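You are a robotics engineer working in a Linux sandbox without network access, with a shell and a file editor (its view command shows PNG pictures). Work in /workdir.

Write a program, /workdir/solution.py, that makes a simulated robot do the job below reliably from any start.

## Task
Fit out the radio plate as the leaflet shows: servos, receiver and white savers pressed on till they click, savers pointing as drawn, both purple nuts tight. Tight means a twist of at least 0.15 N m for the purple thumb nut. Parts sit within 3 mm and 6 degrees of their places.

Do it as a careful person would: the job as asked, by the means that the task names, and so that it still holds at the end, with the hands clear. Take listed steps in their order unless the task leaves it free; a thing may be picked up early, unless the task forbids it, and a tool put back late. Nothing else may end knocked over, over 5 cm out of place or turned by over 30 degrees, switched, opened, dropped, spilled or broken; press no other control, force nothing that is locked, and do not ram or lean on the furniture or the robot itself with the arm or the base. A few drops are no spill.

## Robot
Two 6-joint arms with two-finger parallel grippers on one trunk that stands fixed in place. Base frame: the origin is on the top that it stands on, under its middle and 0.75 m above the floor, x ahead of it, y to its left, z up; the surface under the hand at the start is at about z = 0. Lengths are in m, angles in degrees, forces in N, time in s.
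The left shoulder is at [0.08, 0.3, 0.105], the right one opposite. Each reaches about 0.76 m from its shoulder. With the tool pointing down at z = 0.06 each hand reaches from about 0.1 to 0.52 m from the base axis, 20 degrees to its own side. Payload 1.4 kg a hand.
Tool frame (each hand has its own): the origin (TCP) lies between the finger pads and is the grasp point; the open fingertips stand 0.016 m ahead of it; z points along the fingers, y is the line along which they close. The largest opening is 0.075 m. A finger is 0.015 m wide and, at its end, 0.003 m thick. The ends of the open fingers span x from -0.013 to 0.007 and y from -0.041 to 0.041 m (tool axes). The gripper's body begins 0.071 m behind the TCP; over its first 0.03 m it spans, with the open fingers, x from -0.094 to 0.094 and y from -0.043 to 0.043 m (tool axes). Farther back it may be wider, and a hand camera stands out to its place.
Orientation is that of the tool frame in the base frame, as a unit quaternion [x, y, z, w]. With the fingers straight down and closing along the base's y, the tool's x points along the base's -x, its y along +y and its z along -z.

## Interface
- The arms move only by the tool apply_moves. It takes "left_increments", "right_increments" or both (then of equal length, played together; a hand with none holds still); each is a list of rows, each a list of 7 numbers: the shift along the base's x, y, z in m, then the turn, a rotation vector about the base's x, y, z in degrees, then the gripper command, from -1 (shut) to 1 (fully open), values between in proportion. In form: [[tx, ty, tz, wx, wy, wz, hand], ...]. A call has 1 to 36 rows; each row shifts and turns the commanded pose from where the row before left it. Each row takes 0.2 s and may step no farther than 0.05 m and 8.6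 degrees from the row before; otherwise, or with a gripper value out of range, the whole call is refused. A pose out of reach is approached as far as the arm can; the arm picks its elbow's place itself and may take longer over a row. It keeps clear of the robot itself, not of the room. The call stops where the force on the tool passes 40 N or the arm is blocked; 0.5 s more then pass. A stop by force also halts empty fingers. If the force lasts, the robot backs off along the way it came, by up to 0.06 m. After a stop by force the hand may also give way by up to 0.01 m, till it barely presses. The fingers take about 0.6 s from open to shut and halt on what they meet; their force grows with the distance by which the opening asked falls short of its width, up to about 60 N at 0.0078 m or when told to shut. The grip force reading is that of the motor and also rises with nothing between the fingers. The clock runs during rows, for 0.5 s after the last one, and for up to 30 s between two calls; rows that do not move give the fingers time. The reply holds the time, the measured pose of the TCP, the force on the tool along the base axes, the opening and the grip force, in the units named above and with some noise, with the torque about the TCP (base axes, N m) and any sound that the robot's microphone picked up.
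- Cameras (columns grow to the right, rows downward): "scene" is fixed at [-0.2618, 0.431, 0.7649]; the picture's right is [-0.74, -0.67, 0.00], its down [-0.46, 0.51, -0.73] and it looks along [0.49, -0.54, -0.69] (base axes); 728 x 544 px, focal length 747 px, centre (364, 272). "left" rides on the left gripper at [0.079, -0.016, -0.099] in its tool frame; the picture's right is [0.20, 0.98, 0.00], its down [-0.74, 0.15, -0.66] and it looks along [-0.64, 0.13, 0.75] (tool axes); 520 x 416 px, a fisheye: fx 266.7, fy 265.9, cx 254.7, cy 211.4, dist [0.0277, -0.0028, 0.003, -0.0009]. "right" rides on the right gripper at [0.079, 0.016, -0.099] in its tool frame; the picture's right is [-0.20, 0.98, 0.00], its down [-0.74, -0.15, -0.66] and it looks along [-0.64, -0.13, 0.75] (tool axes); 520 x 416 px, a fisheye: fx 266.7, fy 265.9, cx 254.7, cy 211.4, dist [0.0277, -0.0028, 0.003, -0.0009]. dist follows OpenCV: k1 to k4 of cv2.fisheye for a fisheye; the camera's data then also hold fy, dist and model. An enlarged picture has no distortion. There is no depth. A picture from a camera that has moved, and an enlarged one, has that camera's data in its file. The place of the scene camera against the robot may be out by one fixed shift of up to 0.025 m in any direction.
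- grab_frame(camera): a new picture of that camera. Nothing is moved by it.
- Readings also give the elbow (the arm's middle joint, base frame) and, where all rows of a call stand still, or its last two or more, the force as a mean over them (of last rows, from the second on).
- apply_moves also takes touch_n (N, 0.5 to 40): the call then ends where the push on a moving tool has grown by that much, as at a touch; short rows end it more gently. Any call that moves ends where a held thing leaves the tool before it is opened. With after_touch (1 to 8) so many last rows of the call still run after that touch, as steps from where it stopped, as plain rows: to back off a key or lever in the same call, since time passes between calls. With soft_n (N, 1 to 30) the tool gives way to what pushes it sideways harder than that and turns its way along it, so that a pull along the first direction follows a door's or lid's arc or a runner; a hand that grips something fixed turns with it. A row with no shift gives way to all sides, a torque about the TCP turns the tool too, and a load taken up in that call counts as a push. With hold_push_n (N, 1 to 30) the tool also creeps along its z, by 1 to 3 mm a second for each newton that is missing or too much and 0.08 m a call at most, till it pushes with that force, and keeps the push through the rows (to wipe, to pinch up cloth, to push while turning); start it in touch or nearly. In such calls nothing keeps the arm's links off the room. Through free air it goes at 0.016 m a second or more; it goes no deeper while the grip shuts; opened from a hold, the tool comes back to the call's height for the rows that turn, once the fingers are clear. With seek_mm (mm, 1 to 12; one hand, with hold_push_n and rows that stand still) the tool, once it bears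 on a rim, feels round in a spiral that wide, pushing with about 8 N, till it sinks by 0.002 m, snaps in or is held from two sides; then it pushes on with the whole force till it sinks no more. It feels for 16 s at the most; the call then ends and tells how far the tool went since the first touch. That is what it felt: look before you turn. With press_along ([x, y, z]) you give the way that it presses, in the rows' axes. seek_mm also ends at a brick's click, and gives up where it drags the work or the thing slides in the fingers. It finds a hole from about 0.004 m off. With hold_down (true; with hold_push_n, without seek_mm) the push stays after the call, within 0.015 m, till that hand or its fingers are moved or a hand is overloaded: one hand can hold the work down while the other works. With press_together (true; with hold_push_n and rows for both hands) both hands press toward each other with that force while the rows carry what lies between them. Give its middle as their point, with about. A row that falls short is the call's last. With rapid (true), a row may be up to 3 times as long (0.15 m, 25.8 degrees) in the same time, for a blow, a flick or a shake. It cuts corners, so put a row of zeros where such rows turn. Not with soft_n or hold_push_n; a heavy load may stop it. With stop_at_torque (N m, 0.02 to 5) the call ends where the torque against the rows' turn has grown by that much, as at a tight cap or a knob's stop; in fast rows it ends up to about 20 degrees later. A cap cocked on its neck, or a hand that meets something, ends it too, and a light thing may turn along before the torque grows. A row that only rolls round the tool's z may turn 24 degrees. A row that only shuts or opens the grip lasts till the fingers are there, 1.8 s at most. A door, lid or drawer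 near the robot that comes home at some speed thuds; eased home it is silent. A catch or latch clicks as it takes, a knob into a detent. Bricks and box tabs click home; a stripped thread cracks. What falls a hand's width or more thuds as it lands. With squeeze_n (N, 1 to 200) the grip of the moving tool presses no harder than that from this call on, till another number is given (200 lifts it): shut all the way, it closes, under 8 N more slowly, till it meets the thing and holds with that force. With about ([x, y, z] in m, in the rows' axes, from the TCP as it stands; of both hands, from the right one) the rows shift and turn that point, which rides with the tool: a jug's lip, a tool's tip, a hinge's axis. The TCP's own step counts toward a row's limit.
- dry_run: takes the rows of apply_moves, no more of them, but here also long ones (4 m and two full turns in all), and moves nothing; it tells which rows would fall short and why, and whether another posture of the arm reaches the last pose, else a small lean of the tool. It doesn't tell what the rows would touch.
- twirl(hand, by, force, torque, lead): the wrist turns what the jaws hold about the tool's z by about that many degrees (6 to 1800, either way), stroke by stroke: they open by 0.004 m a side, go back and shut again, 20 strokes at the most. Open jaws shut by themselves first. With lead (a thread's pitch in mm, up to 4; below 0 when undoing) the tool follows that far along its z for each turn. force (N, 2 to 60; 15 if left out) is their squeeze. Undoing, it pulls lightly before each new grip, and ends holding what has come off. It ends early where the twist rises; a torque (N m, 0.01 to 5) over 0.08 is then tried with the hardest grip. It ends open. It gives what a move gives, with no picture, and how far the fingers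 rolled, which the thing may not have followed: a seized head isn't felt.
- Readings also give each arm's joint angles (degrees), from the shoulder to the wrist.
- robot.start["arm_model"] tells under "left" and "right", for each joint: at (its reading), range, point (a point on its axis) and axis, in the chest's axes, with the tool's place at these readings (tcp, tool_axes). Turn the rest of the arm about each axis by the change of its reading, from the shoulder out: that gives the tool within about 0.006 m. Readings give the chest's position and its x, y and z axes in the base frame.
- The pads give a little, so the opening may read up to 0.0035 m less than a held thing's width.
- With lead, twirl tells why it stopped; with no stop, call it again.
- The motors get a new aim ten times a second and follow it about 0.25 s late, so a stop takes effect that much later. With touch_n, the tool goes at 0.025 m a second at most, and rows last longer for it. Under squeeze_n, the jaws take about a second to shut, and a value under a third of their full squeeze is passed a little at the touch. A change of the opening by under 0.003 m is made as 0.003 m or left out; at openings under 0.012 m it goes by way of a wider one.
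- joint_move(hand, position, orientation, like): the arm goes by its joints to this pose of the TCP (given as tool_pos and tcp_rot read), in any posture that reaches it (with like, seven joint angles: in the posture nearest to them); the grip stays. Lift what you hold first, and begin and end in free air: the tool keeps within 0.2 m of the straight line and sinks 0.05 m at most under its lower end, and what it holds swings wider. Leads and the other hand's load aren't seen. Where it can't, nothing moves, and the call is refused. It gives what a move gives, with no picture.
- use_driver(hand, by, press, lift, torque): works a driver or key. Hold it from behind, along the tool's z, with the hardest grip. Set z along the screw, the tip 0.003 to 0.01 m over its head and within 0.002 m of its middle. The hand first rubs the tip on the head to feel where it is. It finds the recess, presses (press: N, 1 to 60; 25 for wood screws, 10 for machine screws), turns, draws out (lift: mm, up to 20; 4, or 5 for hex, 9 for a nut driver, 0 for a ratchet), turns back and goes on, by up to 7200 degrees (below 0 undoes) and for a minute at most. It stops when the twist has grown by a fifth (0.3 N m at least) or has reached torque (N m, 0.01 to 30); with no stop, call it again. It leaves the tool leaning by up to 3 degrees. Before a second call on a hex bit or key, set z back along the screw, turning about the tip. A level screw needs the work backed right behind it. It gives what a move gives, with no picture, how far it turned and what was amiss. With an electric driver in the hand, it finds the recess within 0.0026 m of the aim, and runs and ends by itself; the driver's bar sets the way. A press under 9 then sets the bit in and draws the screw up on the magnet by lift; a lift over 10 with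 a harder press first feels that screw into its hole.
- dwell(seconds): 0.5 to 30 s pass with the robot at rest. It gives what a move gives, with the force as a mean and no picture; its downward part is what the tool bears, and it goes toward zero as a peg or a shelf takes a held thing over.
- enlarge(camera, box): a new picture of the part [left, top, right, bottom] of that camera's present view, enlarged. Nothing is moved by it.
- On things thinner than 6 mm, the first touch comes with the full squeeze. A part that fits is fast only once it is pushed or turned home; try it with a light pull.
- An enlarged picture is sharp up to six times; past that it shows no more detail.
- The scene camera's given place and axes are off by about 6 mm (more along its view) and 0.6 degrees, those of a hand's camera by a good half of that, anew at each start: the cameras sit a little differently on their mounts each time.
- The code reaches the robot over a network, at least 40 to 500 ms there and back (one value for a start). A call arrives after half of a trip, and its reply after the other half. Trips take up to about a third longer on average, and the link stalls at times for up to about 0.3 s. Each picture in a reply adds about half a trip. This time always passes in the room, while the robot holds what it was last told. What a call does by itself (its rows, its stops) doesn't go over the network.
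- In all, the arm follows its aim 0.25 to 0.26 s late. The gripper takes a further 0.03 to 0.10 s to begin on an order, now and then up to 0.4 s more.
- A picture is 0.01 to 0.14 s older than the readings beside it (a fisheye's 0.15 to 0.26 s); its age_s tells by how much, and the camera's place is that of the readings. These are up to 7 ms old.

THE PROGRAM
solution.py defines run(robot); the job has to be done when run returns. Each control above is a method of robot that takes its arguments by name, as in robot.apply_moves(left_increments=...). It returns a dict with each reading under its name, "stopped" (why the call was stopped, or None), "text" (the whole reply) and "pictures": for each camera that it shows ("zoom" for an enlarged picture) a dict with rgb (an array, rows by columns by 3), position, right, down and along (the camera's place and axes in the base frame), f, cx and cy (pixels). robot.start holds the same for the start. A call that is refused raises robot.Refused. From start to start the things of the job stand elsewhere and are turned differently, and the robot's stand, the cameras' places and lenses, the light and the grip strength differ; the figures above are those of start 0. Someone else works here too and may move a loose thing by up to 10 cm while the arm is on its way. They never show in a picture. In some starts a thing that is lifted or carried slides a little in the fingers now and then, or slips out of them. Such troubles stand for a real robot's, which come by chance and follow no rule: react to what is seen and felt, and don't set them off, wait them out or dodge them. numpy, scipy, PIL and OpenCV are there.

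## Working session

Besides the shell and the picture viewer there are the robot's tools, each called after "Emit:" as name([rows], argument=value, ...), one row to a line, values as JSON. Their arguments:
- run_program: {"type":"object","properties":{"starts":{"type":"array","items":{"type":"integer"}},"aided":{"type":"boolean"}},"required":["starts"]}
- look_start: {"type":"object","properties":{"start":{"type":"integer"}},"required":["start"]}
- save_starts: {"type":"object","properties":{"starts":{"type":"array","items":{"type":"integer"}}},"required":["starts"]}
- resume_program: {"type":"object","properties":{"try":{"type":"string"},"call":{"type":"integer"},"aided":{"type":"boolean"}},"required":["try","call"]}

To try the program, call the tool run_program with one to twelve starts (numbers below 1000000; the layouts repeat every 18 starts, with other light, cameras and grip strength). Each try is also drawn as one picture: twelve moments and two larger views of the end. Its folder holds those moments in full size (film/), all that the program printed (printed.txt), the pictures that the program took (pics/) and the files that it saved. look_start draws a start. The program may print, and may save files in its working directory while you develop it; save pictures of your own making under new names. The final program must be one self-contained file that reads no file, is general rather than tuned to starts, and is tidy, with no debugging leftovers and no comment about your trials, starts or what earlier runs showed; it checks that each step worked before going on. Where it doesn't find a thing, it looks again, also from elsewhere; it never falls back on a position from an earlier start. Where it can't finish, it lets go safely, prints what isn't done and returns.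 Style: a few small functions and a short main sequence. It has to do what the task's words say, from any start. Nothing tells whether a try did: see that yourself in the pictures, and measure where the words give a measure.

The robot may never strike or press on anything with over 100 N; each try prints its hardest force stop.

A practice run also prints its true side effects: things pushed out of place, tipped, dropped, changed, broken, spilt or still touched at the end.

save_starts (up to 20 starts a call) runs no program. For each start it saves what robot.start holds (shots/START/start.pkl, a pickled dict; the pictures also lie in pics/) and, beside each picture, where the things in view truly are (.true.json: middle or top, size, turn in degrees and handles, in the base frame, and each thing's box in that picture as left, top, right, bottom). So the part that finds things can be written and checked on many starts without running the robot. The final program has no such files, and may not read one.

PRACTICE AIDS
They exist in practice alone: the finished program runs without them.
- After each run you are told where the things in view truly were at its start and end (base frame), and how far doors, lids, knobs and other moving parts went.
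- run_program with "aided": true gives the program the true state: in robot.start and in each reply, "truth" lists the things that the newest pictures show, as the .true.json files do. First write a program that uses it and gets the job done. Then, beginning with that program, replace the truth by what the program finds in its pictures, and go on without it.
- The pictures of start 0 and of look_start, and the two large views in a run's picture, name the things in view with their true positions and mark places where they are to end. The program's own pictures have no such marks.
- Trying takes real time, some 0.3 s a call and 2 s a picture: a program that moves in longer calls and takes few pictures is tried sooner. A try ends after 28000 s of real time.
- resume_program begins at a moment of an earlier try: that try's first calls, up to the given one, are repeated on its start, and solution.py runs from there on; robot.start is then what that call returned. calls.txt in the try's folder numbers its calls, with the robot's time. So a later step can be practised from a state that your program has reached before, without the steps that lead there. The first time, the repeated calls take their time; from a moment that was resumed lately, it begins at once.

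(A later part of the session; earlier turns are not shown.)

```bash
cd /workdir; cat src/d_arm.py src/e_room.py src/f_parts.py
```

```text
# ---------------------------------------------------------------- one arm with its camera

FULL_OPENING = 0.075
JOINT_PLAY = np.radians([[-0.42, -1.4, -1.25, -0.6, -0.65, -0.58], [0.42, 0.95, 0.55, 0.95, 0.75, 0.6]])
GIVE = np.array([2.5, 8, 6, 4, 4, 4])


def between(a, b):
    """Evenly spaced joint angles from a (left out) to b."""
    return list(np.linspace(a, b, int(np.abs((b - a) / np.radians([4, 4, 4, 5, 5, 7])).max()) + 2)[1:])


class Arm:
    """Works in true poses: the offsets of its foot and joints are allowed for, and so is their friction."""

    def __init__(self, robot, side):
        self.robot, self.side, self.reply = robot, side, robot.start
        self.outward = 1 if side == "left" else -1
        self.foot = self.given_foot = FOOT * [1, self.outward, 1]
        self.offsets, self.joint_play, self.opening, self.snaps = np.zeros(6), JOINT_PLAY.copy(), FULL_OPENING, 0
        self.aim = self.read_pose = self.pose_in(robot.start)
        self.lens = robot.start["pictures"][side]
        self.given_mount = self.mount = inv(self.read_pose) @ given_pose(self.lens)
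        self.parked, self.calibrated, self.carry = True, False, None

    def pose_in(self, reply):
        return pose(reply[self.side + "_tool_pos"], Rotation.from_quat(reply[self.side + "_tcp_rot"]).as_matrix())

    def call(self, control, **arguments):
        self.reply = getattr(self.robot, control)(**arguments)
        self.read_pose, self.snaps = self.pose_in(self.reply), self.snaps + ("heard: snap" in self.reply["text"])
        return self.reply

    @property
    def joints(self):
        return joints_for(self.given_foot, self.read_pose) + self.offsets

    @property
    def tool(self):
        return tool_at(self.foot, self.joints)

    @property
    def width(self):
        return self.reply[self.side + "_width"]

    @property
    def screens(self):
        return [(fingers_shape(self.width), self.tool)]

    def first_doubt(self):
        """Covariance of the joints' and the foot's offsets: at the start the tool is about where it is read."""
        causes = np.block([[3 * DEG * np.eye(6), np.zeros((6, 3))],
                           [-3 * DEG * jacobian(self.foot, self.joints)[:3], 5 * MM * np.eye(3)]])
        return causes @ causes.T

    def reaches(self, T, margin=4 * DEG):
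        """Joint angles for a tool pose, or None."""
        q = joints_for(self.foot, T)
        read = q - self.offsets
        return q if np.all((read > JOINT_RANGE[:, 0] + margin) & (read < JOINT_RANGE[:, 1] - margin)) else None

    def play(self, rows, **options):
        """Plays rows of steps; tells whether all of them ran."""
        grip = 2 * self.opening / FULL_OPENING - 1
        reply = self.call("apply_moves", **{self.side + "_increments": [[*row, grip] for row in rows]}, **options)
        complete = not reply["stopped"] and "out of reach" not in reply["text"]
        if not complete or "hold_push_n" in options:
            self.relax()
        return complete

    def relax(self):
        """Makes the pose that the arm is in its command, after the robot has changed that by itself."""
        self.call("joint_move", hand=self.side, position=list(self.read_pose[:3, 3]),
                  orientation=list(Rotation.from_matrix(self.read_pose[:3, :3]).as_quat()),
                  like=list(self.reply[self.side + "_joint angles"]))
        self.aim = self.read_pose

    def send(self, commands, **options):
        """Plays joint commands; tells whether all of them ran."""
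        rows = []
        for q in commands:
            step = gap(self.aim, tool_at(self.given_foot, np.clip(q - self.offsets, *(JOINT_RANGE + [DEG, -DEG]).T)))
            count = int(max(norm(step[:3]) / 0.045, norm(step[3:]) / (8 * DEG))) + 1
            rows += [np.r_[step[:3], step[3:] / DEG] / count] * count
            self.aim = nudge(self.aim, step)
        return all(self.play(rows[first:first + 36], **options) for first in range(0, len(rows), 36))

    def follow(self, path, **options):
        """Moves through true joint angles. A joint first gives a little, then slips, so its command leads it."""
        q = self.joints
        lead = joints_for(self.given_foot, self.aim) + self.offsets - q
        low, high = np.minimum(self.joint_play[0], lead), np.maximum(self.joint_play[1], lead)
        commands = []
        for step in np.diff([q, *path], axis=0):
            if np.abs(step).max() > DEG:
                low, high = self.joint_play
            q, lead = q + step, np.clip(lead + GIVE * step, low, high)
            commands.append(q + lead)
        return self.send(commands + commands[-1:] * 3, **options)

    def glide(self, T, pace=6 * MM, **options):
        """Moves the tool in a straight line."""
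        start = self.tool
        step = gap(start, T)
        count = int(max(norm(step[:3]) / pace, norm(step[3:]) / (3 * DEG))) + 1
        return self.follow([joints_for(self.foot, nudge(start, step * (k + 1) / count)) for k in range(count)], **options)

    def land(self, T, tolerance, tries=6):
        """Comes down on T with a short run-up of every joint, learning their play, till it is near enough sideways."""
        q = joints_for(self.foot, T)
        run_up = np.linalg.solve(jacobian(self.foot, q), [0, 0, -10 * MM, 0, 0, 0])
        run_up[[0, 1, 4, 5]] = np.maximum(run_up[[0, 1, 4, 5]], 0) + DEG
        way = (run_up > 0).astype(int), np.arange(6)
        for attempt in range(tries):
            back = run_up + np.sign(run_up) * np.ptp(JOINT_PLAY, axis=0)
            if not self.send([q + self.joint_play[way] - back * k for k in (1, 1, 0.8, 0.6, 0.4, 0.3, 0.2, 0.1, 0.05, 0, 0)]):
                raise Setback("a move was cut short")
            if self.tool[2, 3] - T[2, 3] > 0.008:
                raise Setback("something is in the way")
            self.joint_play[way] += 0.6 * np.clip(q - self.joints, -0.6 * DEG, 0.6 * DEG)
            self.joint_play = self.joint_play.clip(JOINT_PLAY - 0.8 * DEG, JOINT_PLAY + 0.8 * DEG)
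            if norm(gap(self.tool, T)[:3] * [1, 1, 0.35]) < tolerance * (1 + 0.12 * attempt):
                return

    def press(self, force):
        """Pushes down for a moment, and eases off again."""
        self.play(np.zeros((12, 6)), hold_push_n=force, press_along=[0, 0, -1])

    def grip(self, opening, **options):
        self.opening = min(opening, FULL_OPENING)
        self.play(np.zeros((3, 6)), **options)

    def view(self, picture):
        self.read_pose = given_pose(picture) @ inv(self.given_mount)
        return View(picture, self.tool @ self.mount)

    def picture(self):
        return self.view(self.robot.grab_frame(camera=self.side)["pictures"][self.side])

    def zoom(self, points, margin):
        """An enlarged picture of these points and `margin` metres around them."""
        whole = View(self.lens, self.tool @ self.mount)
        return self.view(enlarged(self.robot, self.side, whole, points, margin))

    def find_mount(self):
        """Finds how the camera sits on the hand from the outline of the fingers."""
        sightings = []
        for opening in (0.015, 0.042, FULL_OPENING):
            self.grip(opening)
            shape = fingers_shape(self.width)
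            tips = shape.hull[shape.hull[:, 2] > -0.02]
            picture = enlarged(self.robot, self.side, View(self.lens, self.mount), tips, 8 * MM)
            sightings.append((shape, View(picture, self.mount)))
        shape, view = sightings[0]
        guesses = [pose(self.mount[:3, 2] * depth * MM) for depth in (-10, -5, 0, 5, 10)]
        starts = [recognise(shape, [T], view, 10 * MM, trust(4, 0.3)).pose for T in guesses]
        match = max((Match(sightings, T, trust(4, 0.3), np.eye(4)) for T in starts), key=lambda match: match.score)
        self.mount = inv(match.pose) @ self.mount
        return match


class SceneCamera:
    screens = []

    def __init__(self, robot):
        self.robot, self.lens = robot, robot.start["pictures"]["scene"]
        self.pose = given_pose(self.lens)

    def picture(self):
        return View(self.robot.grab_frame(camera="scene")["pictures"]["scene"], self.pose)

    def zoom(self, points, margin):
        return View(enlarged(self.robot, "scene", View(self.lens, self.pose), points, margin), self.pose)


def enlarged(robot, camera, whole, points, margin):
    pixels = whole.pixels(points).clip(0, whole.size - 1)
    half = np.ptp(pixels, axis=0).max() / 2 + margin * whole.focal[0] / norm(np.mean(points, axis=0) - whole.eye)
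    half = np.clip(half, 42, whole.size[1] / 2 - 1)
    middle = ((pixels.min(0) + pixels.max(0)) / 2).clip(half, whole.size - 1 - half)
    return robot.enlarge(camera=camera, box=[int(v) for v in (*middle - half, *middle + half)])["pictures"]["zoom"]


# ---------------------------------------------------------------- keeping clear of things

CELL, GRID_START, GRID_SIZE = 2 * MM, np.array([-0.3, -0.9]), np.array([560, 850])
GRID = np.dstack([*np.meshgrid(*(GRID_START[k] + CELL * np.arange(GRID_SIZE[k]) for k in (0, 1)), indexing="ij"),
                  np.zeros(GRID_SIZE)])
TRUNK = Shape(1e3).prism(circle(0, 0, 50, 16), 0, 110).prism(circle(0, 0, 32, 16), 0, 800)
PEDESTAL = Shape(1e3).prism(circle(0, 0, 40, 16), -105, 45)
HAND_BODY = MM * np.array([*product(np.linspace(-94, 6, 6), np.linspace(-45, 45, 5), [-71]),
                           *product((78, 100), (-30, 0, 30), (-94, -120)),
                           *((x, y, z) for x, y in circle(-44, 0, 40, 8) for z in (-120, -190))])

HOUSING = np.c_[circle(0, 0, 0.045, 8), np.full(8, -0.025)]
PARKED = np.radians([0, -12, 95, 75, 90, 0])


def cells(points):
    return tuple(((points[:, :2] - GRID_START) / CELL).round().astype(int).clip(0, GRID_SIZE - 1).T)


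def disc(radius):
    return cv2.getStructuringElement(cv2.MORPH_ELLIPSE, (2 * round(radius / CELL) + 1,) * 2)


def height_map(things):
    heights = np.zeros(GRID_SIZE, np.float32)
    for top, corners in sorted(((put(T, c)[:, 2].max(), put(T, c)) for shape, T in things for c in shape.corners),
                               key=lambda entry: entry[0]):
        cv2.fillConvexPoly(heights, cv2.convexHull(np.int32(cells(corners)[::-1]).T.copy()), float(top))
    return heights


@lru_cache
def hand_points(opening):
    points = [HAND_BODY]
    for sections in (finger_sections(opening, sign) for sign in (1, -1)):
        points += [np.linspace(a, b, 6).reshape(-1, 3) * MM for a, b in zip(sections, sections[1:])]
    return np.vstack(points)


class Obstacles:
    """Known things as a height map. What is not seen to be bare table counts as a heap that may be there."""

    def __init__(self, things, bare):
        self.known = height_map(things)
        self.solid = np.where(self.known > 0, self.known, -0.008)
        self.near = cv2.dilate(self.known, disc(12 * MM)) + 12 * MM
        depth = distance_transform_edt(~bare, sampling=(0.3 * CELL, CELL))
        self.unseen = np.where(depth > 0, 0.03 + depth + depth ** 2 / 0.01, 0)
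        self.room = distance_transform_edt(bare & (self.known == 0), sampling=CELL)

    def risk(self, arm, q, points):
        """How deep the arm, with these points in the tool's frame, is in known things, and how risky it stands."""
        T, joints, axes = linkage(arm.foot, q)
        points = put(T, points)
        upper_arm = unit(joints[2] - joints[1])
        from_upper_arm = norm(points - joints[1] - np.outer(((points - joints[1]) @ upper_arm).clip(0, UPPER_ARM), upper_arm))
        points = np.vstack([points, *(HOUSING + at for at in (joints[2], joints[3], joints[4] - 0.07 * axes[4]))])
        at, height = cells(points), points[:, 2]
        unseen = self.unseen[cells(np.maximum(points, [0.14, -9, -9]))]
        toward_other_arm = -arm.outward * points[:, 1]
        return (max((self.solid[at] - height).max(), 0.036 - from_upper_arm.min(), toward_other_arm.max() - 0.24),
                (self.near[at] - height).clip(0).sum() / 0.2 + (unseen - height).clip(0, 0.15).sum() / 0.025
                + max(0, 0.055 - from_upper_arm.min()) / 0.006)


def lifted(arm, q, height):
    """Joint angles that bring the tool up to a height, leaning it outward as far as that takes."""
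    T = tool_at(arm.foot, q)
    T = raised(T, max(0, height - T[2, 3]))
    for lean, pull in product(range(0, 50, 5), (0, 0.02, 0.05)):
        swing = turn(q[0] * Z)
        higher = arm.reaches(pose(T[:3, 3] - pull * swing[:, 0], turn(-lean * DEG * swing[:, 1]) @ T[:3, :3]))
        if higher is not None:
            return higher
    return q


def route(arm, goal, obstacles, points):
    """The least risky of a few ways to the goal: direct, lifted, and by way of a posture over the work."""
    start, ways = arm.joints, []
    for height in (0, 0.09, 0.13, 0.17, 0.22):
        first, last = lifted(arm, start, height), lifted(arm, goal, height)
        ways.append([first, last])
        for swing in ((first[0] + last[0]) / 2, -0.5 * arm.outward):
            hub = np.r_[swing, 0, 85 * DEG, 70 * DEG, 90 * DEG]
            ways.append([first, np.r_[hub, first[5]], np.r_[hub, last[5]], last])
            ways.append([first, np.r_[hub, (first[5] + last[5]) / 2], last])

    def path(way):
        stops = [start, *way, goal]
        return [q for a, b in zip(stops, stops[1:]) if np.abs(a - b).max() > 0.1 * DEG for q in [*between(a, b), b]]

    def cost(steps):
        depth, risk = np.array([obstacles.risk(arm, q, points) for q in steps]).T
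        return (depth.clip(0) / MM).sum() + risk.sum() + 0.02 * len(steps)

    return min((path(way) or [goal] for way in ways), key=cost)


# ---------------------------------------------------------------- the parts and how they can be held

UPRIGHT = np.eye(4)
ON_ITS_SIDE = [pose((-way * 19 * MM, 0, 10 * MM), turn(way * np.pi / 2 * Y)) for way in (1, -1)]


class Grasp:
    """A pose of the tool in a part's frame. The fingertips straddle `point` and stay `floor` above the table."""

    def __init__(self, rest, point, heading, tilt, width, floor):
        axes = turn(heading * DEG * Z) @ turn(tilt * DEG * Y) @ DOWN
        tip = np.r_[put(rest, np.array(point) * MM)[:2], (floor + 6 * abs(np.sin(tilt * DEG))) * MM]
        self.pose = inv(rest) @ pose(tip - axes @ [-MM, 0, FINGERTIP], axes)
        self.rest, self.tilt, self.width, self.failures = rest, tilt, width * MM, 0
        self.opening = min(self.width + 16 * MM, FULL_OPENING)


def grasps(rest, point, headings, width, floor, tilts=(0, -12, 12, -24, 24)):
    return [Grasp(rest, point, heading, tilt, width, floor) for heading in headings for tilt in tilts]


class Part:
    """It is fitted with one of `holds`; `spares` only serve to move it about on the table.

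    `symmetry` counts the turns at which it looks the same; `entry` is how far it goes down into its place."""

    def __init__(self, name, shape, holds, spares, symmetry, entry, rests=(), pushes=(6,)):
        self.name, self.shape, self.symmetry = name, shape, symmetry
        self.grasps, self.fitting_grasps = holds + spares, [grasp for grasp in holds if abs(grasp.tilt) <= 12]
        self.entry, self.rests, self.pushes = entry * MM, [UPRIGHT, *rests], pushes
        self.colour, self.radius = name.split()[0], norm(shape.hull - shape.middle).max()
        self.pose = self.place = None

    def twins(self, T):
        return [T @ flat(0, 0, 2 * np.pi * k / self.symmetry) for k in range(self.symmetry)]

    def lyings(self, spot):
        """The ways in which it may lie with its middle over a spot on the table."""
        return [flat(*spot[:2], yaw * DEG) @ pose(-put(rest, self.shape.middle) * [1, 1, 0]) @ rest
                for rest in self.rests for yaw in range(0, 360 // self.symmetry, 12)]

    @property
    def middle(self):
        return put(self.pose, self.shape.middle)

    def rest_of(self, T):
        return max(self.rests, key=lambda rest: rest[2, :3] @ T[2, :3])

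    def levelled(self, T):
        """The nearest pose in which the part lies level."""
        M = T[:3, :3] @ self.rest_of(T)[:3, :3].T
        axes = turn(np.arctan2(M[1, 0] - M[0, 1], M[0, 0] + M[1, 1]) * Z) @ self.rest_of(T)[:3, :3]
        return pose(put(T, self.shape.middle) - axes @ self.shape.middle, axes)


def servo(colour):
    holds, spares = grasps(UPRIGHT, (0, 2, 0), (90, 270), 20, 28.5), []
    for rest in ON_ITS_SIDE:
        spares += grasps(rest, (0, 0, 27.1), (0, 180), 54, 2.5, (0, -15, 15, -30, 30, -40, 40, -45, 45))
        spares += grasps(rest, (0, 12, 19), (90, 270), 38, 4)
        spares += grasps(rest, (0, 0, 12), [180 * (rest[0, 2] > 0)], 40, 4, (0, -12, 12))
    return Part(colour + " servo", servo_shape(), holds, spares, 1, 26, ON_ITS_SIDE, (20, 25, 30))


def receiver():
    holds = grasps(UPRIGHT, (0, 0, 0), (90, 270), 26, 9.5) + grasps(UPRIGHT, (0, 0, 0), (0, 180), 36, 9.5)
    return Part("green receiver", receiver_shape(), holds, [], 1, 6, (), (16, 20, 25, 30))


def battery():
    holds, spares = grasps(UPRIGHT, (0, 0, 0), (90, 270), 29, 12), grasps(UPRIGHT, (0, 0, 0), (0, 180), 52, 10)
    return Part("orange battery", battery_shape(), holds, spares, 2, 9)


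def bar():
    holds, *spares = (grasps(UPRIGHT, (0, y, 0), (90, 270), 18, 1.5) for y in (0, -25, 25))
    return Part("yellow bar", bar_shape(), holds, sum(spares, []), 2, 17.5)


def nut():
    return Part("purple nut", nut_shape(), grasps(UPRIGHT, (0, 0, 0), range(0, 360, 30), 24, 5), [], 12, 9.5)


def saver():
    holds = grasps(UPRIGHT, (0, 0, 0), range(0, 360, 30), 15, 4.5)
    return Part("white saver", saver_shape(), holds, [], 1, 5.5, (), (16, 20, 25, 30))


def in_plate(x, y, z):
    return pose(np.array([x, y, z]) * MM)


# ---------------------------------------------------------------- choosing grasps

REGRASP_COST = 10.0


def stance_cost(arm, T, grasp, obstacles, lift):
    """What speaks against holding the tool at T and `lift` above it; infinite if that cannot be done."""
    low = arm.reaches(T) if T[2, 2] < -0.6 else None
    high = None if low is None else arm.reaches(raised(T, lift))
    if high is None:
        return np.inf
    depth, risk = obstacles.risk(arm, low, hand_points(grasp.opening))
    slack = np.minimum([low, high] - JOINT_RANGE[:, 0], JOINT_RANGE[:, 1] - [low, high]).min(0)
    strain = (1 - slack / np.radians([15, 15, 25, 15, 15, 15])).clip(0).sum()
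    cost = risk + 3 * strain + 5 * (1 + T[2, 2]) + 4 * grasp.failures + 2 * (not arm.calibrated)
    return cost if depth <= 0 else cost + 40 + 5 * depth / MM if depth < 0.01 else np.inf


def leaning(arm, T, angle):
    """The tool pose leaned about the fingertips so that the arm need not stretch as far."""
    tip = put(T, FINGERTIP * Z)
    return turned(T, angle * unit(np.cross(tip - arm.foot, Z)), tip)


def free_spots(obstacles, part, count=8):
    """Places on the table with room for a part, some way apart."""
    spots = np.array(list(product(np.arange(0.16, 0.42, 0.02), np.arange(-0.5, 0.2, 0.02), [0])))
    room, chosen = obstacles.room[cells(spots)], []
    for spot in spots[np.argsort(-room)][np.sort(-room) < -part.radius - 0.006]:
        if all(norm(spot - other) > 0.07 for other in chosen):
            chosen.append(spot)
    return chosen[:count]


def plan(arms, part, goal, obstacles):
    """The first move of the best way to the goal, with stops on the table to turn the part or change hands.

    Gives the arm, the grasp, the lean at picking, and where to take the part (None for the goal)."""
    holds = list(product(arms, part.grasps))
    leans = np.array([0, 5, 10]) * DEG
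    picks = np.array([[stance_cost(arm, leaning(arm, part.pose @ grasp.pose, lean), grasp, obstacles, 0.03) + lean / DEG * 2
                       if grasp.rest is part.rest_of(part.pose) else np.inf for lean in leans] for arm, grasp in holds])
    endings = np.array([min(stance_cost(arm, T @ grasp.pose, grasp, obstacles, part.entry + 0.015) for T in part.twins(goal))
                        + abs(grasp.tilt) / 4 if grasp in part.fitting_grasps else np.inf for arm, grasp in holds])
    onward, stops = endings, [None] * len(holds)
    if (picks.min(1) + endings).min() > REGRASP_COST:
        rests = [UPRIGHT] + [rest for rest in part.rests[1:] if rest is part.rest_of(part.pose)]
        places = [flat(*spot[:2], yaw * DEG) @ rest for spot in free_spots(obstacles, part) for rest in rests
                  for yaw in range(0, 360 // part.symmetry, 15)]
        there = np.array([[stance_cost(arm, T @ grasp.pose, grasp, obstacles, 0.03) for arm, grasp in holds] for T in places])
        made_for = np.array([[grasp.rest is part.rest_of(T) for _, grasp in holds] for T in places])
        for _ in range(3 if places else 0):
            by_stop = there + np.where(made_for, there + onward, np.inf).min(1)[:, None] + REGRASP_COST
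            onward = np.minimum(endings, by_stop.min(0))
            stops = [None if end <= cost else places[k] for end, cost, k in zip(endings, by_stop.min(0), by_stop.argmin(0))]
    best = np.argmin(picks.min(1) + onward)
    if not np.isfinite(picks[best].min() + onward[best]):
        raise Setback("no way to take it to its place")
    return *holds[best], leans[picks[best].argmin()], stops[best]
```

```bash
cd /workdir; cat src/g_bench.py
```

```text
# ---------------------------------------------------------------- the bench: what is known, and how to look

FROM_AFAR, ON_TABLE = trust((6, 6, 0.5), (0.8, 0.8, 8)), trust((6, 6, 3), (0.8, 0.8, 8))
IN_HAND = trust((4, 0.5, 4), (1.5, 6, 1.5))
IN_FRONT = (np.abs(GRID[..., 0] - 0.25) < 0.17) & (np.abs(GRID[..., 1]) < 0.35)
VIEWING_RANGE = np.radians([[-95, -35, 55, 0, 0, -10], [40, 35, 135, 0, 0, 10]])
LOOKOUTS = ((0.38, 0.08), (0.38, 0.3), (0.14, 0.1), (0.3, -0.04), (0.25, 0.45))  # ahead, and out to the arm's side


class Bench:
    """The arms, the plate and the parts. The joints' offsets and the plate's pose are estimated together."""

    def __init__(self, robot, parts):
        self.parts, self.scene, self.arms = parts, SceneCamera(robot), [Arm(robot, "right"), Arm(robot, "left")]
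        self.state, self.doubt = np.zeros(21), block_diag(*(arm.first_doubt() for arm in self.arms), np.eye(3))
        self.bare, self.plate_lost = np.zeros(GRID_SIZE, bool), False
        self.random = np.random.default_rng(0)

    @property
    def plate(self):
        return flat(*self.state[18:])

    def things(self, without=None):
        return [(PLATE, self.plate)] + [(part.shape, part.pose if part.place is None else self.plate @ part.place)
                                        for part in self.parts if part is not without and part.pose is not None]

    def obstacles(self, without=None):
        """The arms keep to the strip of table that they and the parts stand on."""
        sideways = [arm.foot[1] + 0.03 * arm.outward for arm in self.arms]
        sideways += [part.middle[1] for part in self.parts if part.pose is not None]
        strip = (GRID[..., 1] > min(sideways) - 0.04) & (GRID[..., 1] < max(sideways) + 0.04)
        robot = [(TRUNK, np.eye(4)), *((PEDESTAL, pose(arm.foot)) for arm in self.arms)]
        return Obstacles(robot + self.things(without), self.bare & strip)

    @property
    def fitted_plate(self):
        """The plate's model, with the edges hidden that the parts on it hide."""
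        shape = copy(PLATE)
        shape.planes = PLATE.planes + [planes @ inv(part.place) for part in self.parts if part.place is not None
                                       for planes in part.shape.planes]
        return shape

    def move(self, arm, goal):
        """Takes the arm to these joint angles through free air."""
        points, part = hand_points(arm.opening), None
        if arm.carry:
            part = arm.carry.part
            points = np.vstack([hand_points(round(arm.width, 3)), put(arm.carry.held, part.shape.hull)])
        if not arm.follow(route(arm, goal, self.obstacles(part), points)) or np.abs(arm.joints - goal).max() > 3 * DEG:
            raise Setback("a move was cut short")

    def park(self, arm):
        if not arm.parked:
            self.move(arm, PARKED)
            arm.parked = True

    def travel(self, arm, T, height=0.0):
        """Takes the tool to a pose, or to a height above it, after the other arm has made way."""
        self.park(self.arms[1 - self.arms.index(arm)])
        goal = arm.reaches(T, margin=DEG)
        if goal is None:
            raise Setback("out of reach")
        arm.parked = False
        self.move(arm, lifted(arm, goal, height))

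    def face(self, arm, target, distance, roll=None):
        """Takes the arm to a safe posture in which the hand points at a target from about this far."""
        obstacles, choices = self.obstacles(), []
        for q in self.random.uniform(*VIEWING_RANGE, (600, 6)):
            q[0], q[5] = q[0] * arm.outward, q[5] + (arm.joints[5] if roll is None else roll)
            ahead, aside, up = (target - linkage(arm.foot, q)[1][3]) @ turn(q[0] * Z)
            q[3] = np.arctan2(-ahead, -up) + np.pi - q[1] - q[2]
            q[4] = np.pi / 2 - np.arctan2(aside, np.hypot(ahead, up) - WRIST)
            q = np.clip(q - arm.offsets, *(JOINT_RANGE + [7 * DEG, -7 * DEG]).T) + arm.offsets
            T = tool_at(arm.foot, q)
            seen_at = put(inv(T), target) - [-0.03, 0, distance]
            if T[2, 3] > 0.15 and norm(seen_at) < 0.3:
                depth, risk = obstacles.risk(arm, q, hand_points(FULL_OPENING))
                wish = norm(seen_at / [0.02, 0.02, 0.04]) + np.arccos(-T[2, 2]) / (20 * DEG)
                choices.append((wish + 5 * risk + 1e3 * (depth > -0.03), q))
        if not choices:
            raise Setback("no place to look from")
        self.travel(arm, tool_at(arm.foot, min(choices, key=lambda choice: choice[0])[1]))

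    def find_plate(self):
        """Finds the plate with the scene camera; gives its pose as that camera has it."""
        view, shape, prior = self.scene.picture(), self.fitted_plate, trust(15, (1, 1, 8))
        match = max((recognise(shape, [flat(x, y, yaw * DEG) for yaw in range(0, 360, 10)], view, 0.085, prior, finalists=3)
                     for x, y in product((0.12, 0.27, 0.42), np.arange(-0.4, 0.4, 0.15))),
                    key=lambda match: match.score * min(match.support, 250))
        view = self.scene.zoom(put(match.pose, PLATE.hull), 0.015)
        match = recognise(shape, [match.pose], view, 0.005, prior)
        if match.score < 0.45:
            raise Setback("the plate is not to be seen")
        self.state[18:] = *match.pose[:2, 3], np.arctan2(*match.pose[1::-1, 0])
        self.doubt[18:], self.doubt[:, 18:] = 0, 0
        self.doubt[18:, 18:] = np.diag([0.015, 0.015, 0.7 * DEG]) ** 2
        self.plate_lost = False
        return match.pose

    def learn(self, arm, plate_seen):
        """Kalman update from the plate as the arm has just seen it."""
        joints, foot = np.split(9 * self.arms.index(arm) + np.arange(9), [6])
        reading, tool_on_plate = arm.joints - arm.offsets, inv(plate_seen) @ arm.tool

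        def error(x):
            return gap(tool_at(arm.given_foot + x[foot], reading + x[joints]), flat(*x[18:]) @ tool_on_plate)

        x, noise = self.state, np.linalg.inv(trust(0.7, 0.25))
        for k in range(4):
            J = np.array([(error(x + 1e-6 * e) - error(x)) / 1e-6 for e in np.eye(21)]).T
            if k == 0 and arm.calibrated:
                shifted = error(x) @ np.linalg.solve(J @ self.doubt @ J.T + noise, error(x)) > 60
                self.doubt[18:, 18:] += np.diag([1, 1, 10]) ** 2 * (0.02 if shifted else 0.0003) ** 2
            gain = self.doubt @ J.T @ np.linalg.inv(J @ self.doubt @ J.T + noise)
            x = self.state - gain @ (error(x) + J @ (self.state - x))
        self.state, self.doubt = x, self.doubt - gain @ J @ self.doubt
        arm.offsets, arm.foot = x[joints], arm.given_foot + x[foot]
        return arm.tool @ inv(tool_on_plate)

    def see_plate(self, arm, reach=0.008, screens=(), near=None):
        """The plate's pose as this arm's camera has it; `near` is the place on it that matters."""
        deck = np.c_[rectangle(0, 0, 96, 44), np.full(4, DECK)] * MM
        if near is not None:
            deck[:, 0] = deck[:, 0].clip(*np.clip(near[0, 3], -0.04, 0.04) + [-0.056, 0.056])
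        view = arm.zoom(put(self.plate, deck), reach)
        guesses, prior = [self.plate], trust(4, 1)
        if reach > 0.015:
            shifts = product(*[(0, -0.5 * reach, 0.5 * reach)[:3 if reach > 0.03 else 1]] * 2, (0, -0.012, 0.012))
            guesses = [pose(shift) @ self.plate @ flat(0, 0, yaw * DEG) for shift in shifts for yaw in (0, -4, 4, -8, 8)]
            reach, prior = max(0.5 * reach, 0.02), trust(15, 4)
        match = recognise(self.fitted_plate, guesses, view, reach, prior, [*arm.screens, *screens], finalists=8)
        self.plate_lost = match.score < 0.5 or match.support < 60
        if self.plate_lost:
            raise Setback("the plate is not where it was")
        return self.learn(arm, match.pose)

    def calibrate(self, arm):
        """Looks at the plate from several sides to learn the arm's offsets; those that would shift the map are then fixed."""
        if arm.calibrated:
            return
        arm.find_mount()
        reaches = [0.08, 0.04, 0.02, 0.02, 0.02, 0.02]
        for roll, distance in [(0, 0.2), (-45, 0.16), (-90, 0.12), (10, 0.12), (50, 0.2), (90, 0.12)] * 2:
            with suppress(Setback):
                if reaches:
                    self.face(arm, put(self.plate, DECK * MM * Z), distance, roll * DEG)
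                    self.see_plate(arm, reaches[0])
                    reaches.pop(0)
        if reaches:
            raise Setback("the plate is not to be seen")
        for k in 9 * self.arms.index(arm) + np.array([0, 6, 7]):
            self.doubt = self.doubt - np.outer(self.doubt[k], self.doubt[k]) / self.doubt[k, k]
        arm.calibrated = True

    def map_table(self, view):
        """Adds the table that shows in a picture to the map of what is bare; gives its pixels."""
        known = self.bare if self.bare.any() else IN_FRONT
        wood = wood_in(view, GRID[known])
        seen = view.sample(wood, GRID, False) & view.overlooks(GRID)
        seen = cv2.morphologyEx(seen.astype(np.uint8), cv2.MORPH_OPEN, disc(6 * MM))
        labels = cv2.connectedComponents(seen)[1]
        self.bare |= np.isin(labels, labels[known & (seen > 0)])
        self.bare |= cv2.dilate(height_map(self.things()), disc(8 * MM)) > 0
        return wood

    def survey(self, camera):
        """Forgets parts whose places show empty, and looks for those that are missing."""
        view = camera.picture()
        wood = self.map_table(view)
        for part in self.parts:
            if part.place is None and not any(arm.carry and arm.carry.part is part for arm in self.arms):
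                spots = patches(view, wood, part.colour, part.shape)
                if part.pose is not None and view.sample(wood, part.middle, False):
                    if all(norm(spot - part.middle) > 0.025 for spot in spots):
                        part.pose = None
                if part.pose is None:
                    self.identify(camera, part, spots)

    def identify(self, camera, part, spots):
        """Takes a closer look at the spots where nothing is known to be, for the one that has the part's shape."""
        taken, best = height_map(self.things()) > 0, 0.56
        known = [other.middle for other in self.parts if other.pose is not None and other.place is None]
        for spot in [spot for spot in spots if not taken[cells(spot[None])]][:4]:
            view = camera.zoom([spot], part.radius + 0.016)
            match = recognise(part.shape, part.lyings(spot), view, 0.012, FROM_AFAR, camera.screens, finalists=8)
            say('identify', part.name, spot / MM, '%.2f/%d' % (match.score, match.support))
            middle = put(match.pose, part.shape.middle)
            if match.score > best and all(norm(middle - other) > 0.018 for other in known):
                part.pose, best = part.levelled(match.pose), match.score
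            if best > 0.65:
                return

    def search(self, parts):
        """Looks about, with one camera after the other, till these parts are found."""
        self.survey(self.scene)
        for arm, lookout in product(self.arms, LOOKOUTS):
            if all(part.pose is not None for part in parts):
                return
            self.look_out(arm, *lookout)
            self.survey(self.scene)

    def look_out(self, arm, ahead, out):
        self.calibrate(arm)
        self.face(arm, np.array([ahead, out * arm.outward, 0]), 0.22)
        self.survey(arm)

    def look_about(self, arm):
        for lookout in LOOKOUTS[:3]:
            self.look_out(arm, *lookout)

    def get_ready(self):
        """Finds the plate, ties the right arm and the scene camera to it, and finds the parts."""
        arm, scene_on_plate = self.arms[0], inv(self.find_plate()) @ self.scene.pose
        self.scene.pose = self.plate @ scene_on_plate
        self.map_table(self.scene.picture())
        self.calibrate(arm)
        self.park(arm)
        self.scene.pose = self.plate @ scene_on_plate
        self.bare[:] = False
        self.survey(self.scene)
        self.look_about(arm)
        self.search(self.parts)

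    def take_stock(self):
        """Gets the arms out of the way and looks where things are now."""
        for arm in self.arms:
            self.park(arm)
        if self.plate_lost and self.arms[0].calibrated:
            self.find_plate()
            self.face(self.arms[0], put(self.plate, DECK * MM * Z), 0.16)
            self.see_plate(self.arms[0], 0.025)

    def see_loose(self, arm, part, reach=0.02):
        """Measures a part on the table from close by."""
        view, before = arm.zoom(put(part.pose, part.shape.hull), reach), part.pose
        guesses = [turned(before, yaw * DEG * Z, part.middle) for yaw in (0, -8, 8)]
        match = recognise(part.shape, guesses, view, reach, ON_TABLE, arm.screens)
        other = recognise(part.shape, part.lyings(part.middle), view, reach, ON_TABLE, arm.screens, finalists=8)
        say('loose', part.name, '%.2f %.2f' % (match.score, other.score), gap(match.pose, other.pose) / U)
        match = other if other.score > match.score + 0.03 else match
        part.pose = part.levelled(match.pose) if match.score > 0.45 else None
        if part.pose is None or norm(gap(before, part.pose)[3:]) > 20 * DEG:
            raise Setback("it does not lie as it did")

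    def see_held(self, arm, part, held):
        """The part's pose in the tool's frame."""
        view = arm.zoom(put(arm.tool @ held, part.shape.hull), 6 * MM)
        view.pose = arm.mount
        screens = [(fingers_shape(arm.width), np.eye(4)), (PLATE, inv(arm.tool) @ self.plate)]
        match = recognise(part.shape, [held], view, 3 * MM, IN_HAND, screens, held)
        if match.score < 0.6:
            guesses = [turned(raised(held, z * MM), pitch * DEG * Y, 10 * MM * Z) for z in (-5, 0, 5) for pitch in range(-30, 31, 6)]
            match = max(match, recognise(part.shape, guesses, view, 8 * MM, IN_HAND, screens, held), key=lambda m: m.score)
        if match.score < 0.4:
            raise Setback("it is not in the fingers as it should be")
        return match.pose
```

```bash
cd /workdir; cat src/i_carry.py src/j_nuts.py src/k_main.py
```

```text
# ---------------------------------------------------------------- picking and placing

OVER_THE_STUDS = 0.1
AIMS = np.vstack([np.zeros((4, 2)), circle(0, 0, 0.8, 4), circle(0, 0, 1.5, 6)]) * MM


class Carry:
    """A part that an arm has picked up; `held` is its pose in the tool's frame."""

    def __init__(self, bench, part, arm, grasp, lean):
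        self.bench, self.part, self.arm, self.grasp = bench, part, arm, grasp
        arm.opening = grasp.opening
        bench.travel(arm, raised(leaning(arm, part.pose @ grasp.pose, lean), 0.03))
        bench.see_loose(arm, part)
        T = leaning(arm, part.pose @ grasp.pose, lean)
        grasp.failures += 1
        arm.land(raised(T, 0.014), 1.2 * MM)
        arm.glide(T, 3 * MM)
        arm.grip(0)
        if abs(arm.width - grasp.width + MM) > 3 * MM:
            raise Setback("the grasp missed")
        arm.carry, self.held = self, inv(T) @ part.pose
        arm.glide(raised(arm.tool, 0.03))
        self.held = bench.see_held(arm, part, self.held)
        grasp.failures -= 1

    def let_go(self, room):
        self.arm.carry = None
        self.arm.grip(self.arm.width + room)
        self.arm.glide(raised(self.arm.tool, 0.033))

    def set_down(self, T):
        arm = self.arm
        self.bench.travel(arm, raised(T, 0.03) @ inv(self.held))
        with suppress(Setback):
            self.held = self.bench.see_held(arm, self.part, self.held)
            arm.land(raised(T, 0.005) @ inv(self.held), 3 * MM)
        arm.glide(raised(T, -0.002) @ inv(self.held), 2 * MM)
        arm.relax()
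        self.part.pose = T
        self.let_go(0.016)

    def offset(self, place):
        """Looks how the part stands against a place on the plate."""
        arm, shape = self.arm, self.part.shape
        self.held = self.bench.see_held(arm, self.part, self.held)
        self.plate = self.bench.see_plate(arm, screens=[(shape, arm.tool @ self.held)], near=place)
        return gap(place, inv(self.plate) @ arm.tool @ self.held)

    def line_up(self, place, aim):
        """Holds the part just over the mouth of its place."""
        for attempt in range(4):
            self.arm.land(self.plate @ pose((*aim, self.part.entry + 0.003)) @ place @ inv(self.held), 0.6 * MM)
            off = self.offset(place)
            if norm(off[:2] - aim) < (0.8 + 0.15 * attempt) * MM and norm(off[3:]) < 2 * DEG:
                break
        return off[2]

    def enter(self, place):
        """Feeds the part into the mouth of its place, lifting it and trying again if it catches."""
        arm, entry = self.arm, self.part.entry
        T = self.bench.plate @ place @ inv(self.held)
        self.bench.travel(arm, raised(T, entry + 0.012), T[2, 3] - place[2, 3] + OVER_THE_STUDS)
        self.offset(place)
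        arm.glide(raised(self.plate @ place, entry + 0.012) @ inv(self.held))
        for aim in AIMS:
            height = self.line_up(place, aim)
            arm.glide(raised(arm.tool, entry - height - 0.006), 1.5 * MM)
            height = self.offset(place)[2]
            if height < entry - min(0.003, entry / 3):
                return height
            arm.glide(raised(arm.tool, entry + 0.004 - height), 2 * MM)
        raise Setback("it does not go in")


def fetch(bench, part, place):
    """Gets the part into a hand that can put it in its place."""
    for _ in range(6):
        bench.search([part])
        if part.pose is None:
            raise Setback("it is not to be found")
        *choice, stop = plan(bench.arms, part, bench.plate @ place, bench.obstacles(part))
        say('PLAN', part.name, choice[0].side, choice[1].tilt, choice[2] / DEG, None if stop is None else stop[:3, 3] / MM)
        if not choice[0].calibrated:
            bench.look_about(choice[0])
            continue
        carry = Carry(bench, part, *choice)
        if stop is None:
            return carry
        carry.set_down(stop)
    raise Setback("no good hold on it")


def fit(bench, part, place):
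    """Puts a part in its place and presses it home."""
    carry = fetch(bench, part, place)
    arm, snaps, obstacles = carry.arm, carry.arm.snaps, bench.obstacles(part)
    place = min(part.twins(place), key=lambda twin: stance_cost(
        arm, bench.plate @ twin @ inv(carry.held), carry.grasp, obstacles, part.entry + 0.012))
    height = carry.enter(place)
    arm.glide(raised(arm.tool, -height - 0.002), 3 * MM)
    for force in part.pushes:
        if arm.snaps == snaps:
            arm.press(force)
    if arm.snaps == snaps and (len(part.pushes) > 1 or norm(carry.offset(place)[:3]) > 3 * MM):
        raise Setback("it does not go home")
    part.place = place
    carry.let_go(0.008)


# ---------------------------------------------------------------- the nuts

TWIST_LOOSE, TWIST_TIGHT, NOTCH = 0.18, 0.38, 3 * DEG


def stroke_for(bench, arm, nut, place, held):
    """The longest run of places, a notch apart, through which the arm can turn a nut clockwise."""
    obstacles, longest, run, roll = bench.obstacles(nut), [], [], -np.inf
    for angle in np.arange(0, 600 * DEG, NOTCH):
        T = bench.plate @ raised(place, 1.5 * MM) @ flat(0, 0, -angle) @ inv(held)
        roll, last_roll = joints_for(arm.foot, T)[5], roll
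        free = abs(roll) < 100 * DEG and stance_cost(arm, T, nut.grasps[0], obstacles, 0) < 7
        run = (run if roll > last_roll else []) + [place @ flat(0, 0, -angle)] if free else []
        longest = max(longest, run, key=len)
    return longest


def wind(arm, poses):
    """Turns the tool through the poses: briskly, but notch by notch while it feels a twist.

    Gives the angle turned, and whether the nut came tight."""
    path, k, easy, stiff, hard = [joints_for(arm.foot, T) for T in poses], 1, 0, 0, 0
    while k < len(path) and hard < 2 and stiff < 12:
        if easy < 3:
            arm.follow([path[k]])
            twist = arm.reply[arm.side + "_moment"][2]
            say('twist', k, twist)
            easy, stiff = (easy + 1, 0) if twist < TWIST_LOOSE else (0, stiff + 1)
            k, hard = k + 1, hard + 1 if twist > TWIST_TIGHT else 0
        else:
            arm.follow(path[k:k + 4] + path[k + 4:-1:2] + path[-1:], stop_at_torque=0.25)
            k, easy = max(k + 1, np.abs(np.array(path)[:, 5] - arm.joints[5]).argmin() + 2), 0
    arm.relax()
    return k * NOTCH, hard == 2


def start_nut(bench, nut, place):
    """Sets a nut on its stud and gives it a first turn."""
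    carry = fetch(bench, nut, place)
    stroke = stroke_for(bench, carry.arm, nut, place, carry.held)
    if not stroke:
        raise Setback("no room to turn it")
    height = carry.enter(stroke[0])
    nut.place = place
    nut.turned, _ = wind(carry.arm, [raised(carry.plate @ T, height - 0.002) @ inv(carry.held) for T in stroke])
    carry.let_go(0.016)


def turn_nut(bench, nut):
    """One stroke on a nut that is on its stud; tells whether it came tight."""
    choices = [(arm, grasp, stroke_for(bench, arm, nut, nut.place, inv(grasp.pose)))
               for arm in bench.arms for grasp in nut.grasps[:3]]
    arm, grasp, stroke = max(choices, key=lambda c: len(c[2]) * (3 - 2 * c[0].parked) / (1 + abs(c[1].tilt) / 30))
    if not stroke:
        raise Setback("no room to turn it")
    bench.calibrate(arm)
    arm.opening = grasp.opening
    start = bench.plate @ stroke[0] @ grasp.pose
    bench.travel(arm, start, start[2, 3] + 0.024)
    plate = bench.see_plate(arm, near=nut.place)
    poses = [raised(plate @ place @ grasp.pose, max(0.5, 2 - 0.2 * k) * MM) for k, place in enumerate(stroke)]
    arm.land(poses[0], 1 * MM, 3)
    arm.grip(0)
    if abs(arm.width - grasp.width + MM) > 3 * MM:
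        raise Setback("the grasp missed")
    angle, tight = wind(arm, poses)
    nut.turned += angle
    say('NUT', nut.place[1, 3], round(nut.turned / DEG), tight)
    arm.grip(grasp.opening)
    arm.glide(raised(arm.tool, 0.022))
    return tight


def tighten(bench, nuts):
    """Runs the nuts down by turns, since the bar would tip on the battery, and tries each once more at the end."""
    for _ in range(2):
        loose = list(nuts)
        while loose:
            nut = min(loose, key=lambda nut: nut.turned)
            if nut.turned > 10 * 2 * np.pi:
                raise Setback("a nut does not come tight")
            if turn_nut(bench, nut):
                loose.remove(nut)


# ---------------------------------------------------------------- the job

TRIES = 8


def recover(bench):
    """Backs off, looks about and puts down what is still held."""
    for arm in bench.arms:
        if arm.carry and arm.carry.part.place is None and arm.width < 4 * MM:
            arm.carry.part.pose = arm.carry = None
        if not arm.carry or arm.carry.part.place is not None:
            arm.carry = None
            arm.grip(max(arm.opening, arm.width + 0.012))
        if not arm.parked:
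            arm.glide(raised(arm.tool, 0.03))
    bench.take_stock()
    for carry in [arm.carry for arm in bench.arms if arm.carry]:
        obstacles = bench.obstacles(carry.part)
        places = [T for spot in free_spots(obstacles, carry.part) for T in carry.part.lyings(spot)]
        carry.set_down(min(places, key=lambda T: stance_cost(carry.arm, T @ inv(carry.held), carry.grasp, obstacles, 0.03)))


def attempt(bench, step, *arguments):
    """Runs a step, and again after each setback."""
    for number in range(TRIES):
        try:
            if number:
                recover(bench)
            return step(bench, *arguments)
        except Setback as setback:
            say('SETBACK', setback)
            if number == TRIES - 1:
                raise


def run(robot):
    parts = [servo("blue"), servo("red"), receiver(), battery(), bar(), nut(), nut(), saver(), saver()]
    steering, throttle, radio, pack, clamp, *nuts, first_saver, second_saver = parts
    steps = [("finding the plate and the parts", Bench.get_ready),
             ("the steering servo", fit, steering, in_plate(-74, 0, 16)),
             ("the speed servo", fit, throttle, in_plate(-30, 0, 16)),
             ("the receiver", fit, radio, in_plate(14, 0, 43.5)),
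             ("the battery", fit, pack, in_plate(66, 0, 43.5)),
             ("the battery bar", fit, clamp, in_plate(66, 0, 72.5)),
             ("the first nut", start_nut, nuts[0], in_plate(66, 35, 80.5)),
             ("the second nut", start_nut, nuts[1], in_plate(66, -35, 80.5)),
             ("tightening the nuts", tighten, nuts),
             ("the steering saver", fit, first_saver, in_plate(-74, -10, 56)),
             ("the speed saver", fit, second_saver, in_plate(-30, -10, 56))]
    bench = Bench(robot, parts)
    try:
        while steps:
            attempt(bench, *steps[0][1:])
            steps.pop(0)
        print("The radio plate is fitted out.")
    except (Setback, robot.Refused) as trouble:
        print(f"Not done ({trouble}): {', '.join(name for name, *_ in steps)}.")
        with suppress(Setback, robot.Refused):
            recover(bench)
    for arm in bench.arms:
        with suppress(Setback, robot.Refused):
            bench.park(arm)
```

```bash
cd /workdir; cat solution.py; cat harness.py; cat tmp/sum.sh tmp/f.sh; cat tmp/selfc2.py
```

```text
import sys; sys.path.insert(0,'/workdir')
from sol import *
import pickle
np.set_printoptions(precision=1,suppress=True,linewidth=220,floatmode='fixed')
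def run(robot):
    arm=Arm(robot,'right'); arm.grip(0); out=[]
    for (x,y),roll,K in (((.25,-.31),0,[80,80,80,10,10,10]),((.25,-.31),70,[80,80,80,10,10,10]),((.42,-.03),0,[80,80,80,40,10,10]),((.42,-.03),-80,[80,80,80,40,20,10])):
        a=np.arctan2(y+.3,x-.06); R=turn((a-roll*DEG)*Z)@DOWN
        arm.follow(between(arm.joints,joints_for(arm.foot,pose((x,y,.12),R))))
        arm.glide(pose((x,y,.045),R))
        for k in range(20):
            z=arm.tool[2,3]; arm.glide(pose((x,y,z-.004),R),2*MM)
            if arm.reply['right_contact_force'][2]>6: break
        T0,q0=arm.tool,arm.joints; J=jacobian(arm.foot,q0); base=joints_for(arm.foot,arm.aim)
        print('at',T0[:3,3]/MM,q0/DEG,arm.reply['right_contact_force'])
        for F in (0,8,16,22):
            cmd=base-J[2]*F/np.array(K); arm.send([cmd]*5); r=arm.reply
            out.append((cmd-arm.joints,-J.T@np.r_[r['right_contact_force'],r['right_moment']]))
            print(F,'gap',gap(T0,arm.tool)/np.r_[[MM]*3,[DEG]*3],'F',r['right_contact_force'],r['right_moment'],'lead',out[-1][0]/DEG,'tau',np.round(out[-1][1],2).tolist(),r['stopped'])
            if r['stopped']: break
        arm.send([base]*3); arm.glide(raised(arm.tool,.1))
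    pickle.dump(out,open('stiff.pkl','wb'))
import pickle,os,time,numpy as np
class Log:
    """Proxy that records every call (without the pixels) in log.pkl."""
    def __init__(s,robot):
        s._r=robot; s.start=robot.start; s.Refused=robot.Refused; s.n=0; s.f=open('log.pkl','wb'); s._w('start',{},robot.start)
    def _w(s,name,k,r):
        r=dict(r); r['pictures']={c:{a:b for a,b in p.items() if a!='rgb'} for c,p in r.get('pictures',{}).items()}
        pickle.dump((s.n,name,k,r),s.f); s.f.flush()
    def note(s,tag,**k):
        pickle.dump((s.n,'note:'+tag,k,{}),s.f); s.f.flush()
    def __getattr__(s,name):
        def call(**k):
            r=getattr(s._r,name)(**k); s.n+=1; s._w(name,k,r); return r
        return call
def load(d):
    out=[]
    with open(d+'/log.pkl','rb') as f:
        while True:
            try: out.append(pickle.load(f))
            except EOFError: return out
def pics(d):
    """call number -> picture dict with rgb, for calls that took a picture"""
    from PIL import Image
    import glob
    files=sorted(f for f in glob.glob(d+'/pics/*.png') if not os.path.basename(f).startswith('000_'))
    L=[e for e in load(d) if e[1] in('enlarge','grab_frame')]
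    out={}
    for e,f in zip(L,files):
        p=dict(next(iter(e[3]['pictures'].values()))); p['file']=f; p['camera']=e[2]['camera']; out[e[0]]=p
    return out
def rgb(p):
    from PIL import Image
    p=dict(p); p['rgb']=np.array(Image.open(p['file']).convert('RGB')); return p
# short digest of runs: tmp/sum.sh 031
for d in /workdir/runs/$1_start*; do echo "== $(basename $d): $(grep -c . $d/log.txt) lines, last step $(grep STEP $d/log.txt | tail -1)"; grep -E "SETBACK|Traceback|Error|>>" $d/log.txt | grep -v -E "heard: snap$|torque grew" | sed 's/; the commanded pose.*//; s/apply_moves//' | cut -c1-${2:-170} | head -${3:-12}; done
f () 
{ 
    awk -v a=$2 -v b=$3 '{n=substr($1,2,length($1)-2)+0; if(n>=a&&n<=b)print}' runs/$1/log.txt | sed -E 's/, array\(\[[^]]*\]\), array\(\[[^]]*\]\), array\(\[[^]]*\]\)\)//; s/\(array//' | cut -c1-${4:-150}
}
from sol import *; import pickle,sys
from scipy.optimize import least_squares
np.set_printoptions(precision=1,suppress=True,linewidth=220,floatmode='fixed')
foot=FOOT*[1,-1,1]; B,FREE=pickle.load(open('tmp/selfc.pkl','rb'))
def prep(Ts):
    L=[linkage(foot,joints_for(foot,T)) for T in Ts]
    return np.array([put(inv(T),[P[0]-.06*Z,P[0],P[1],P[2],P[1]+A[1]*MM]) for T,P,A in L])/MM
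FING=hand_points(.075)[len(HAND_BODY):]/MM
def clear(x,S):
    cx,cz,cr,rx,ry,rz,ra,rb,h,rc,rd,bx=x
    pts=np.vstack([[[cx,16,cz],[cx-25,16,cz],[bx,16,cz]],[[a,b,z] for a in (rx,-44,-88-rx) for b in (-ry,0,ry) for z in (-71,rz)],FING]); R=np.r_[cr,cr,cr,np.zeros(len(pts)-3)]
    up=unit(S[:,3]-S[:,2]); ax=S[:,4]-S[:,2]
    core=np.stack([S[:,0],S[:,1],S[:,2]+h*ax,S[:,2]-h*ax,*(S[:,2]+k*up for k in (40,80,120,160,200))],1); CR=np.r_[ra,rb,rc,rc,[rd]*5]
    d=norm(pts[None,:,None]-core[:,None])-R[:,None]-CR
    return d.min((1,2)),d.min(2).argmin(1),d.min(1).argmin(1)
S=prep(B); F=prep(FREE[::3]); F=F[norm(F[:,2])<200]
for x0 in ([80,-99,20,-5,50,-95,45,45,10,45,40,30],[80,-99,15,0,45,-100,45,45,20,40,40,30]):
    f=least_squares(lambda x:np.r_[clear(x,S)[0],clear(x,F)[0].clip(None,0)],x0,loss='soft_l1',f_scale=2,diff_step=.02)
    c,g,k=clear(f.x,S); print(f.x,'rms',c.std(),np.percentile(c,[0,2,10,50,90,98,100]),np.bincount(k),'free min',np.sort(clear(f.x,F)[0])[:8])
for i in np.r_[np.argsort(-c)[:6],np.argsort(c)[:6]]: print('%.1f'%c[i],g[i],k[i],joints_for(foot,B[i])/DEG,S[i,2])
```

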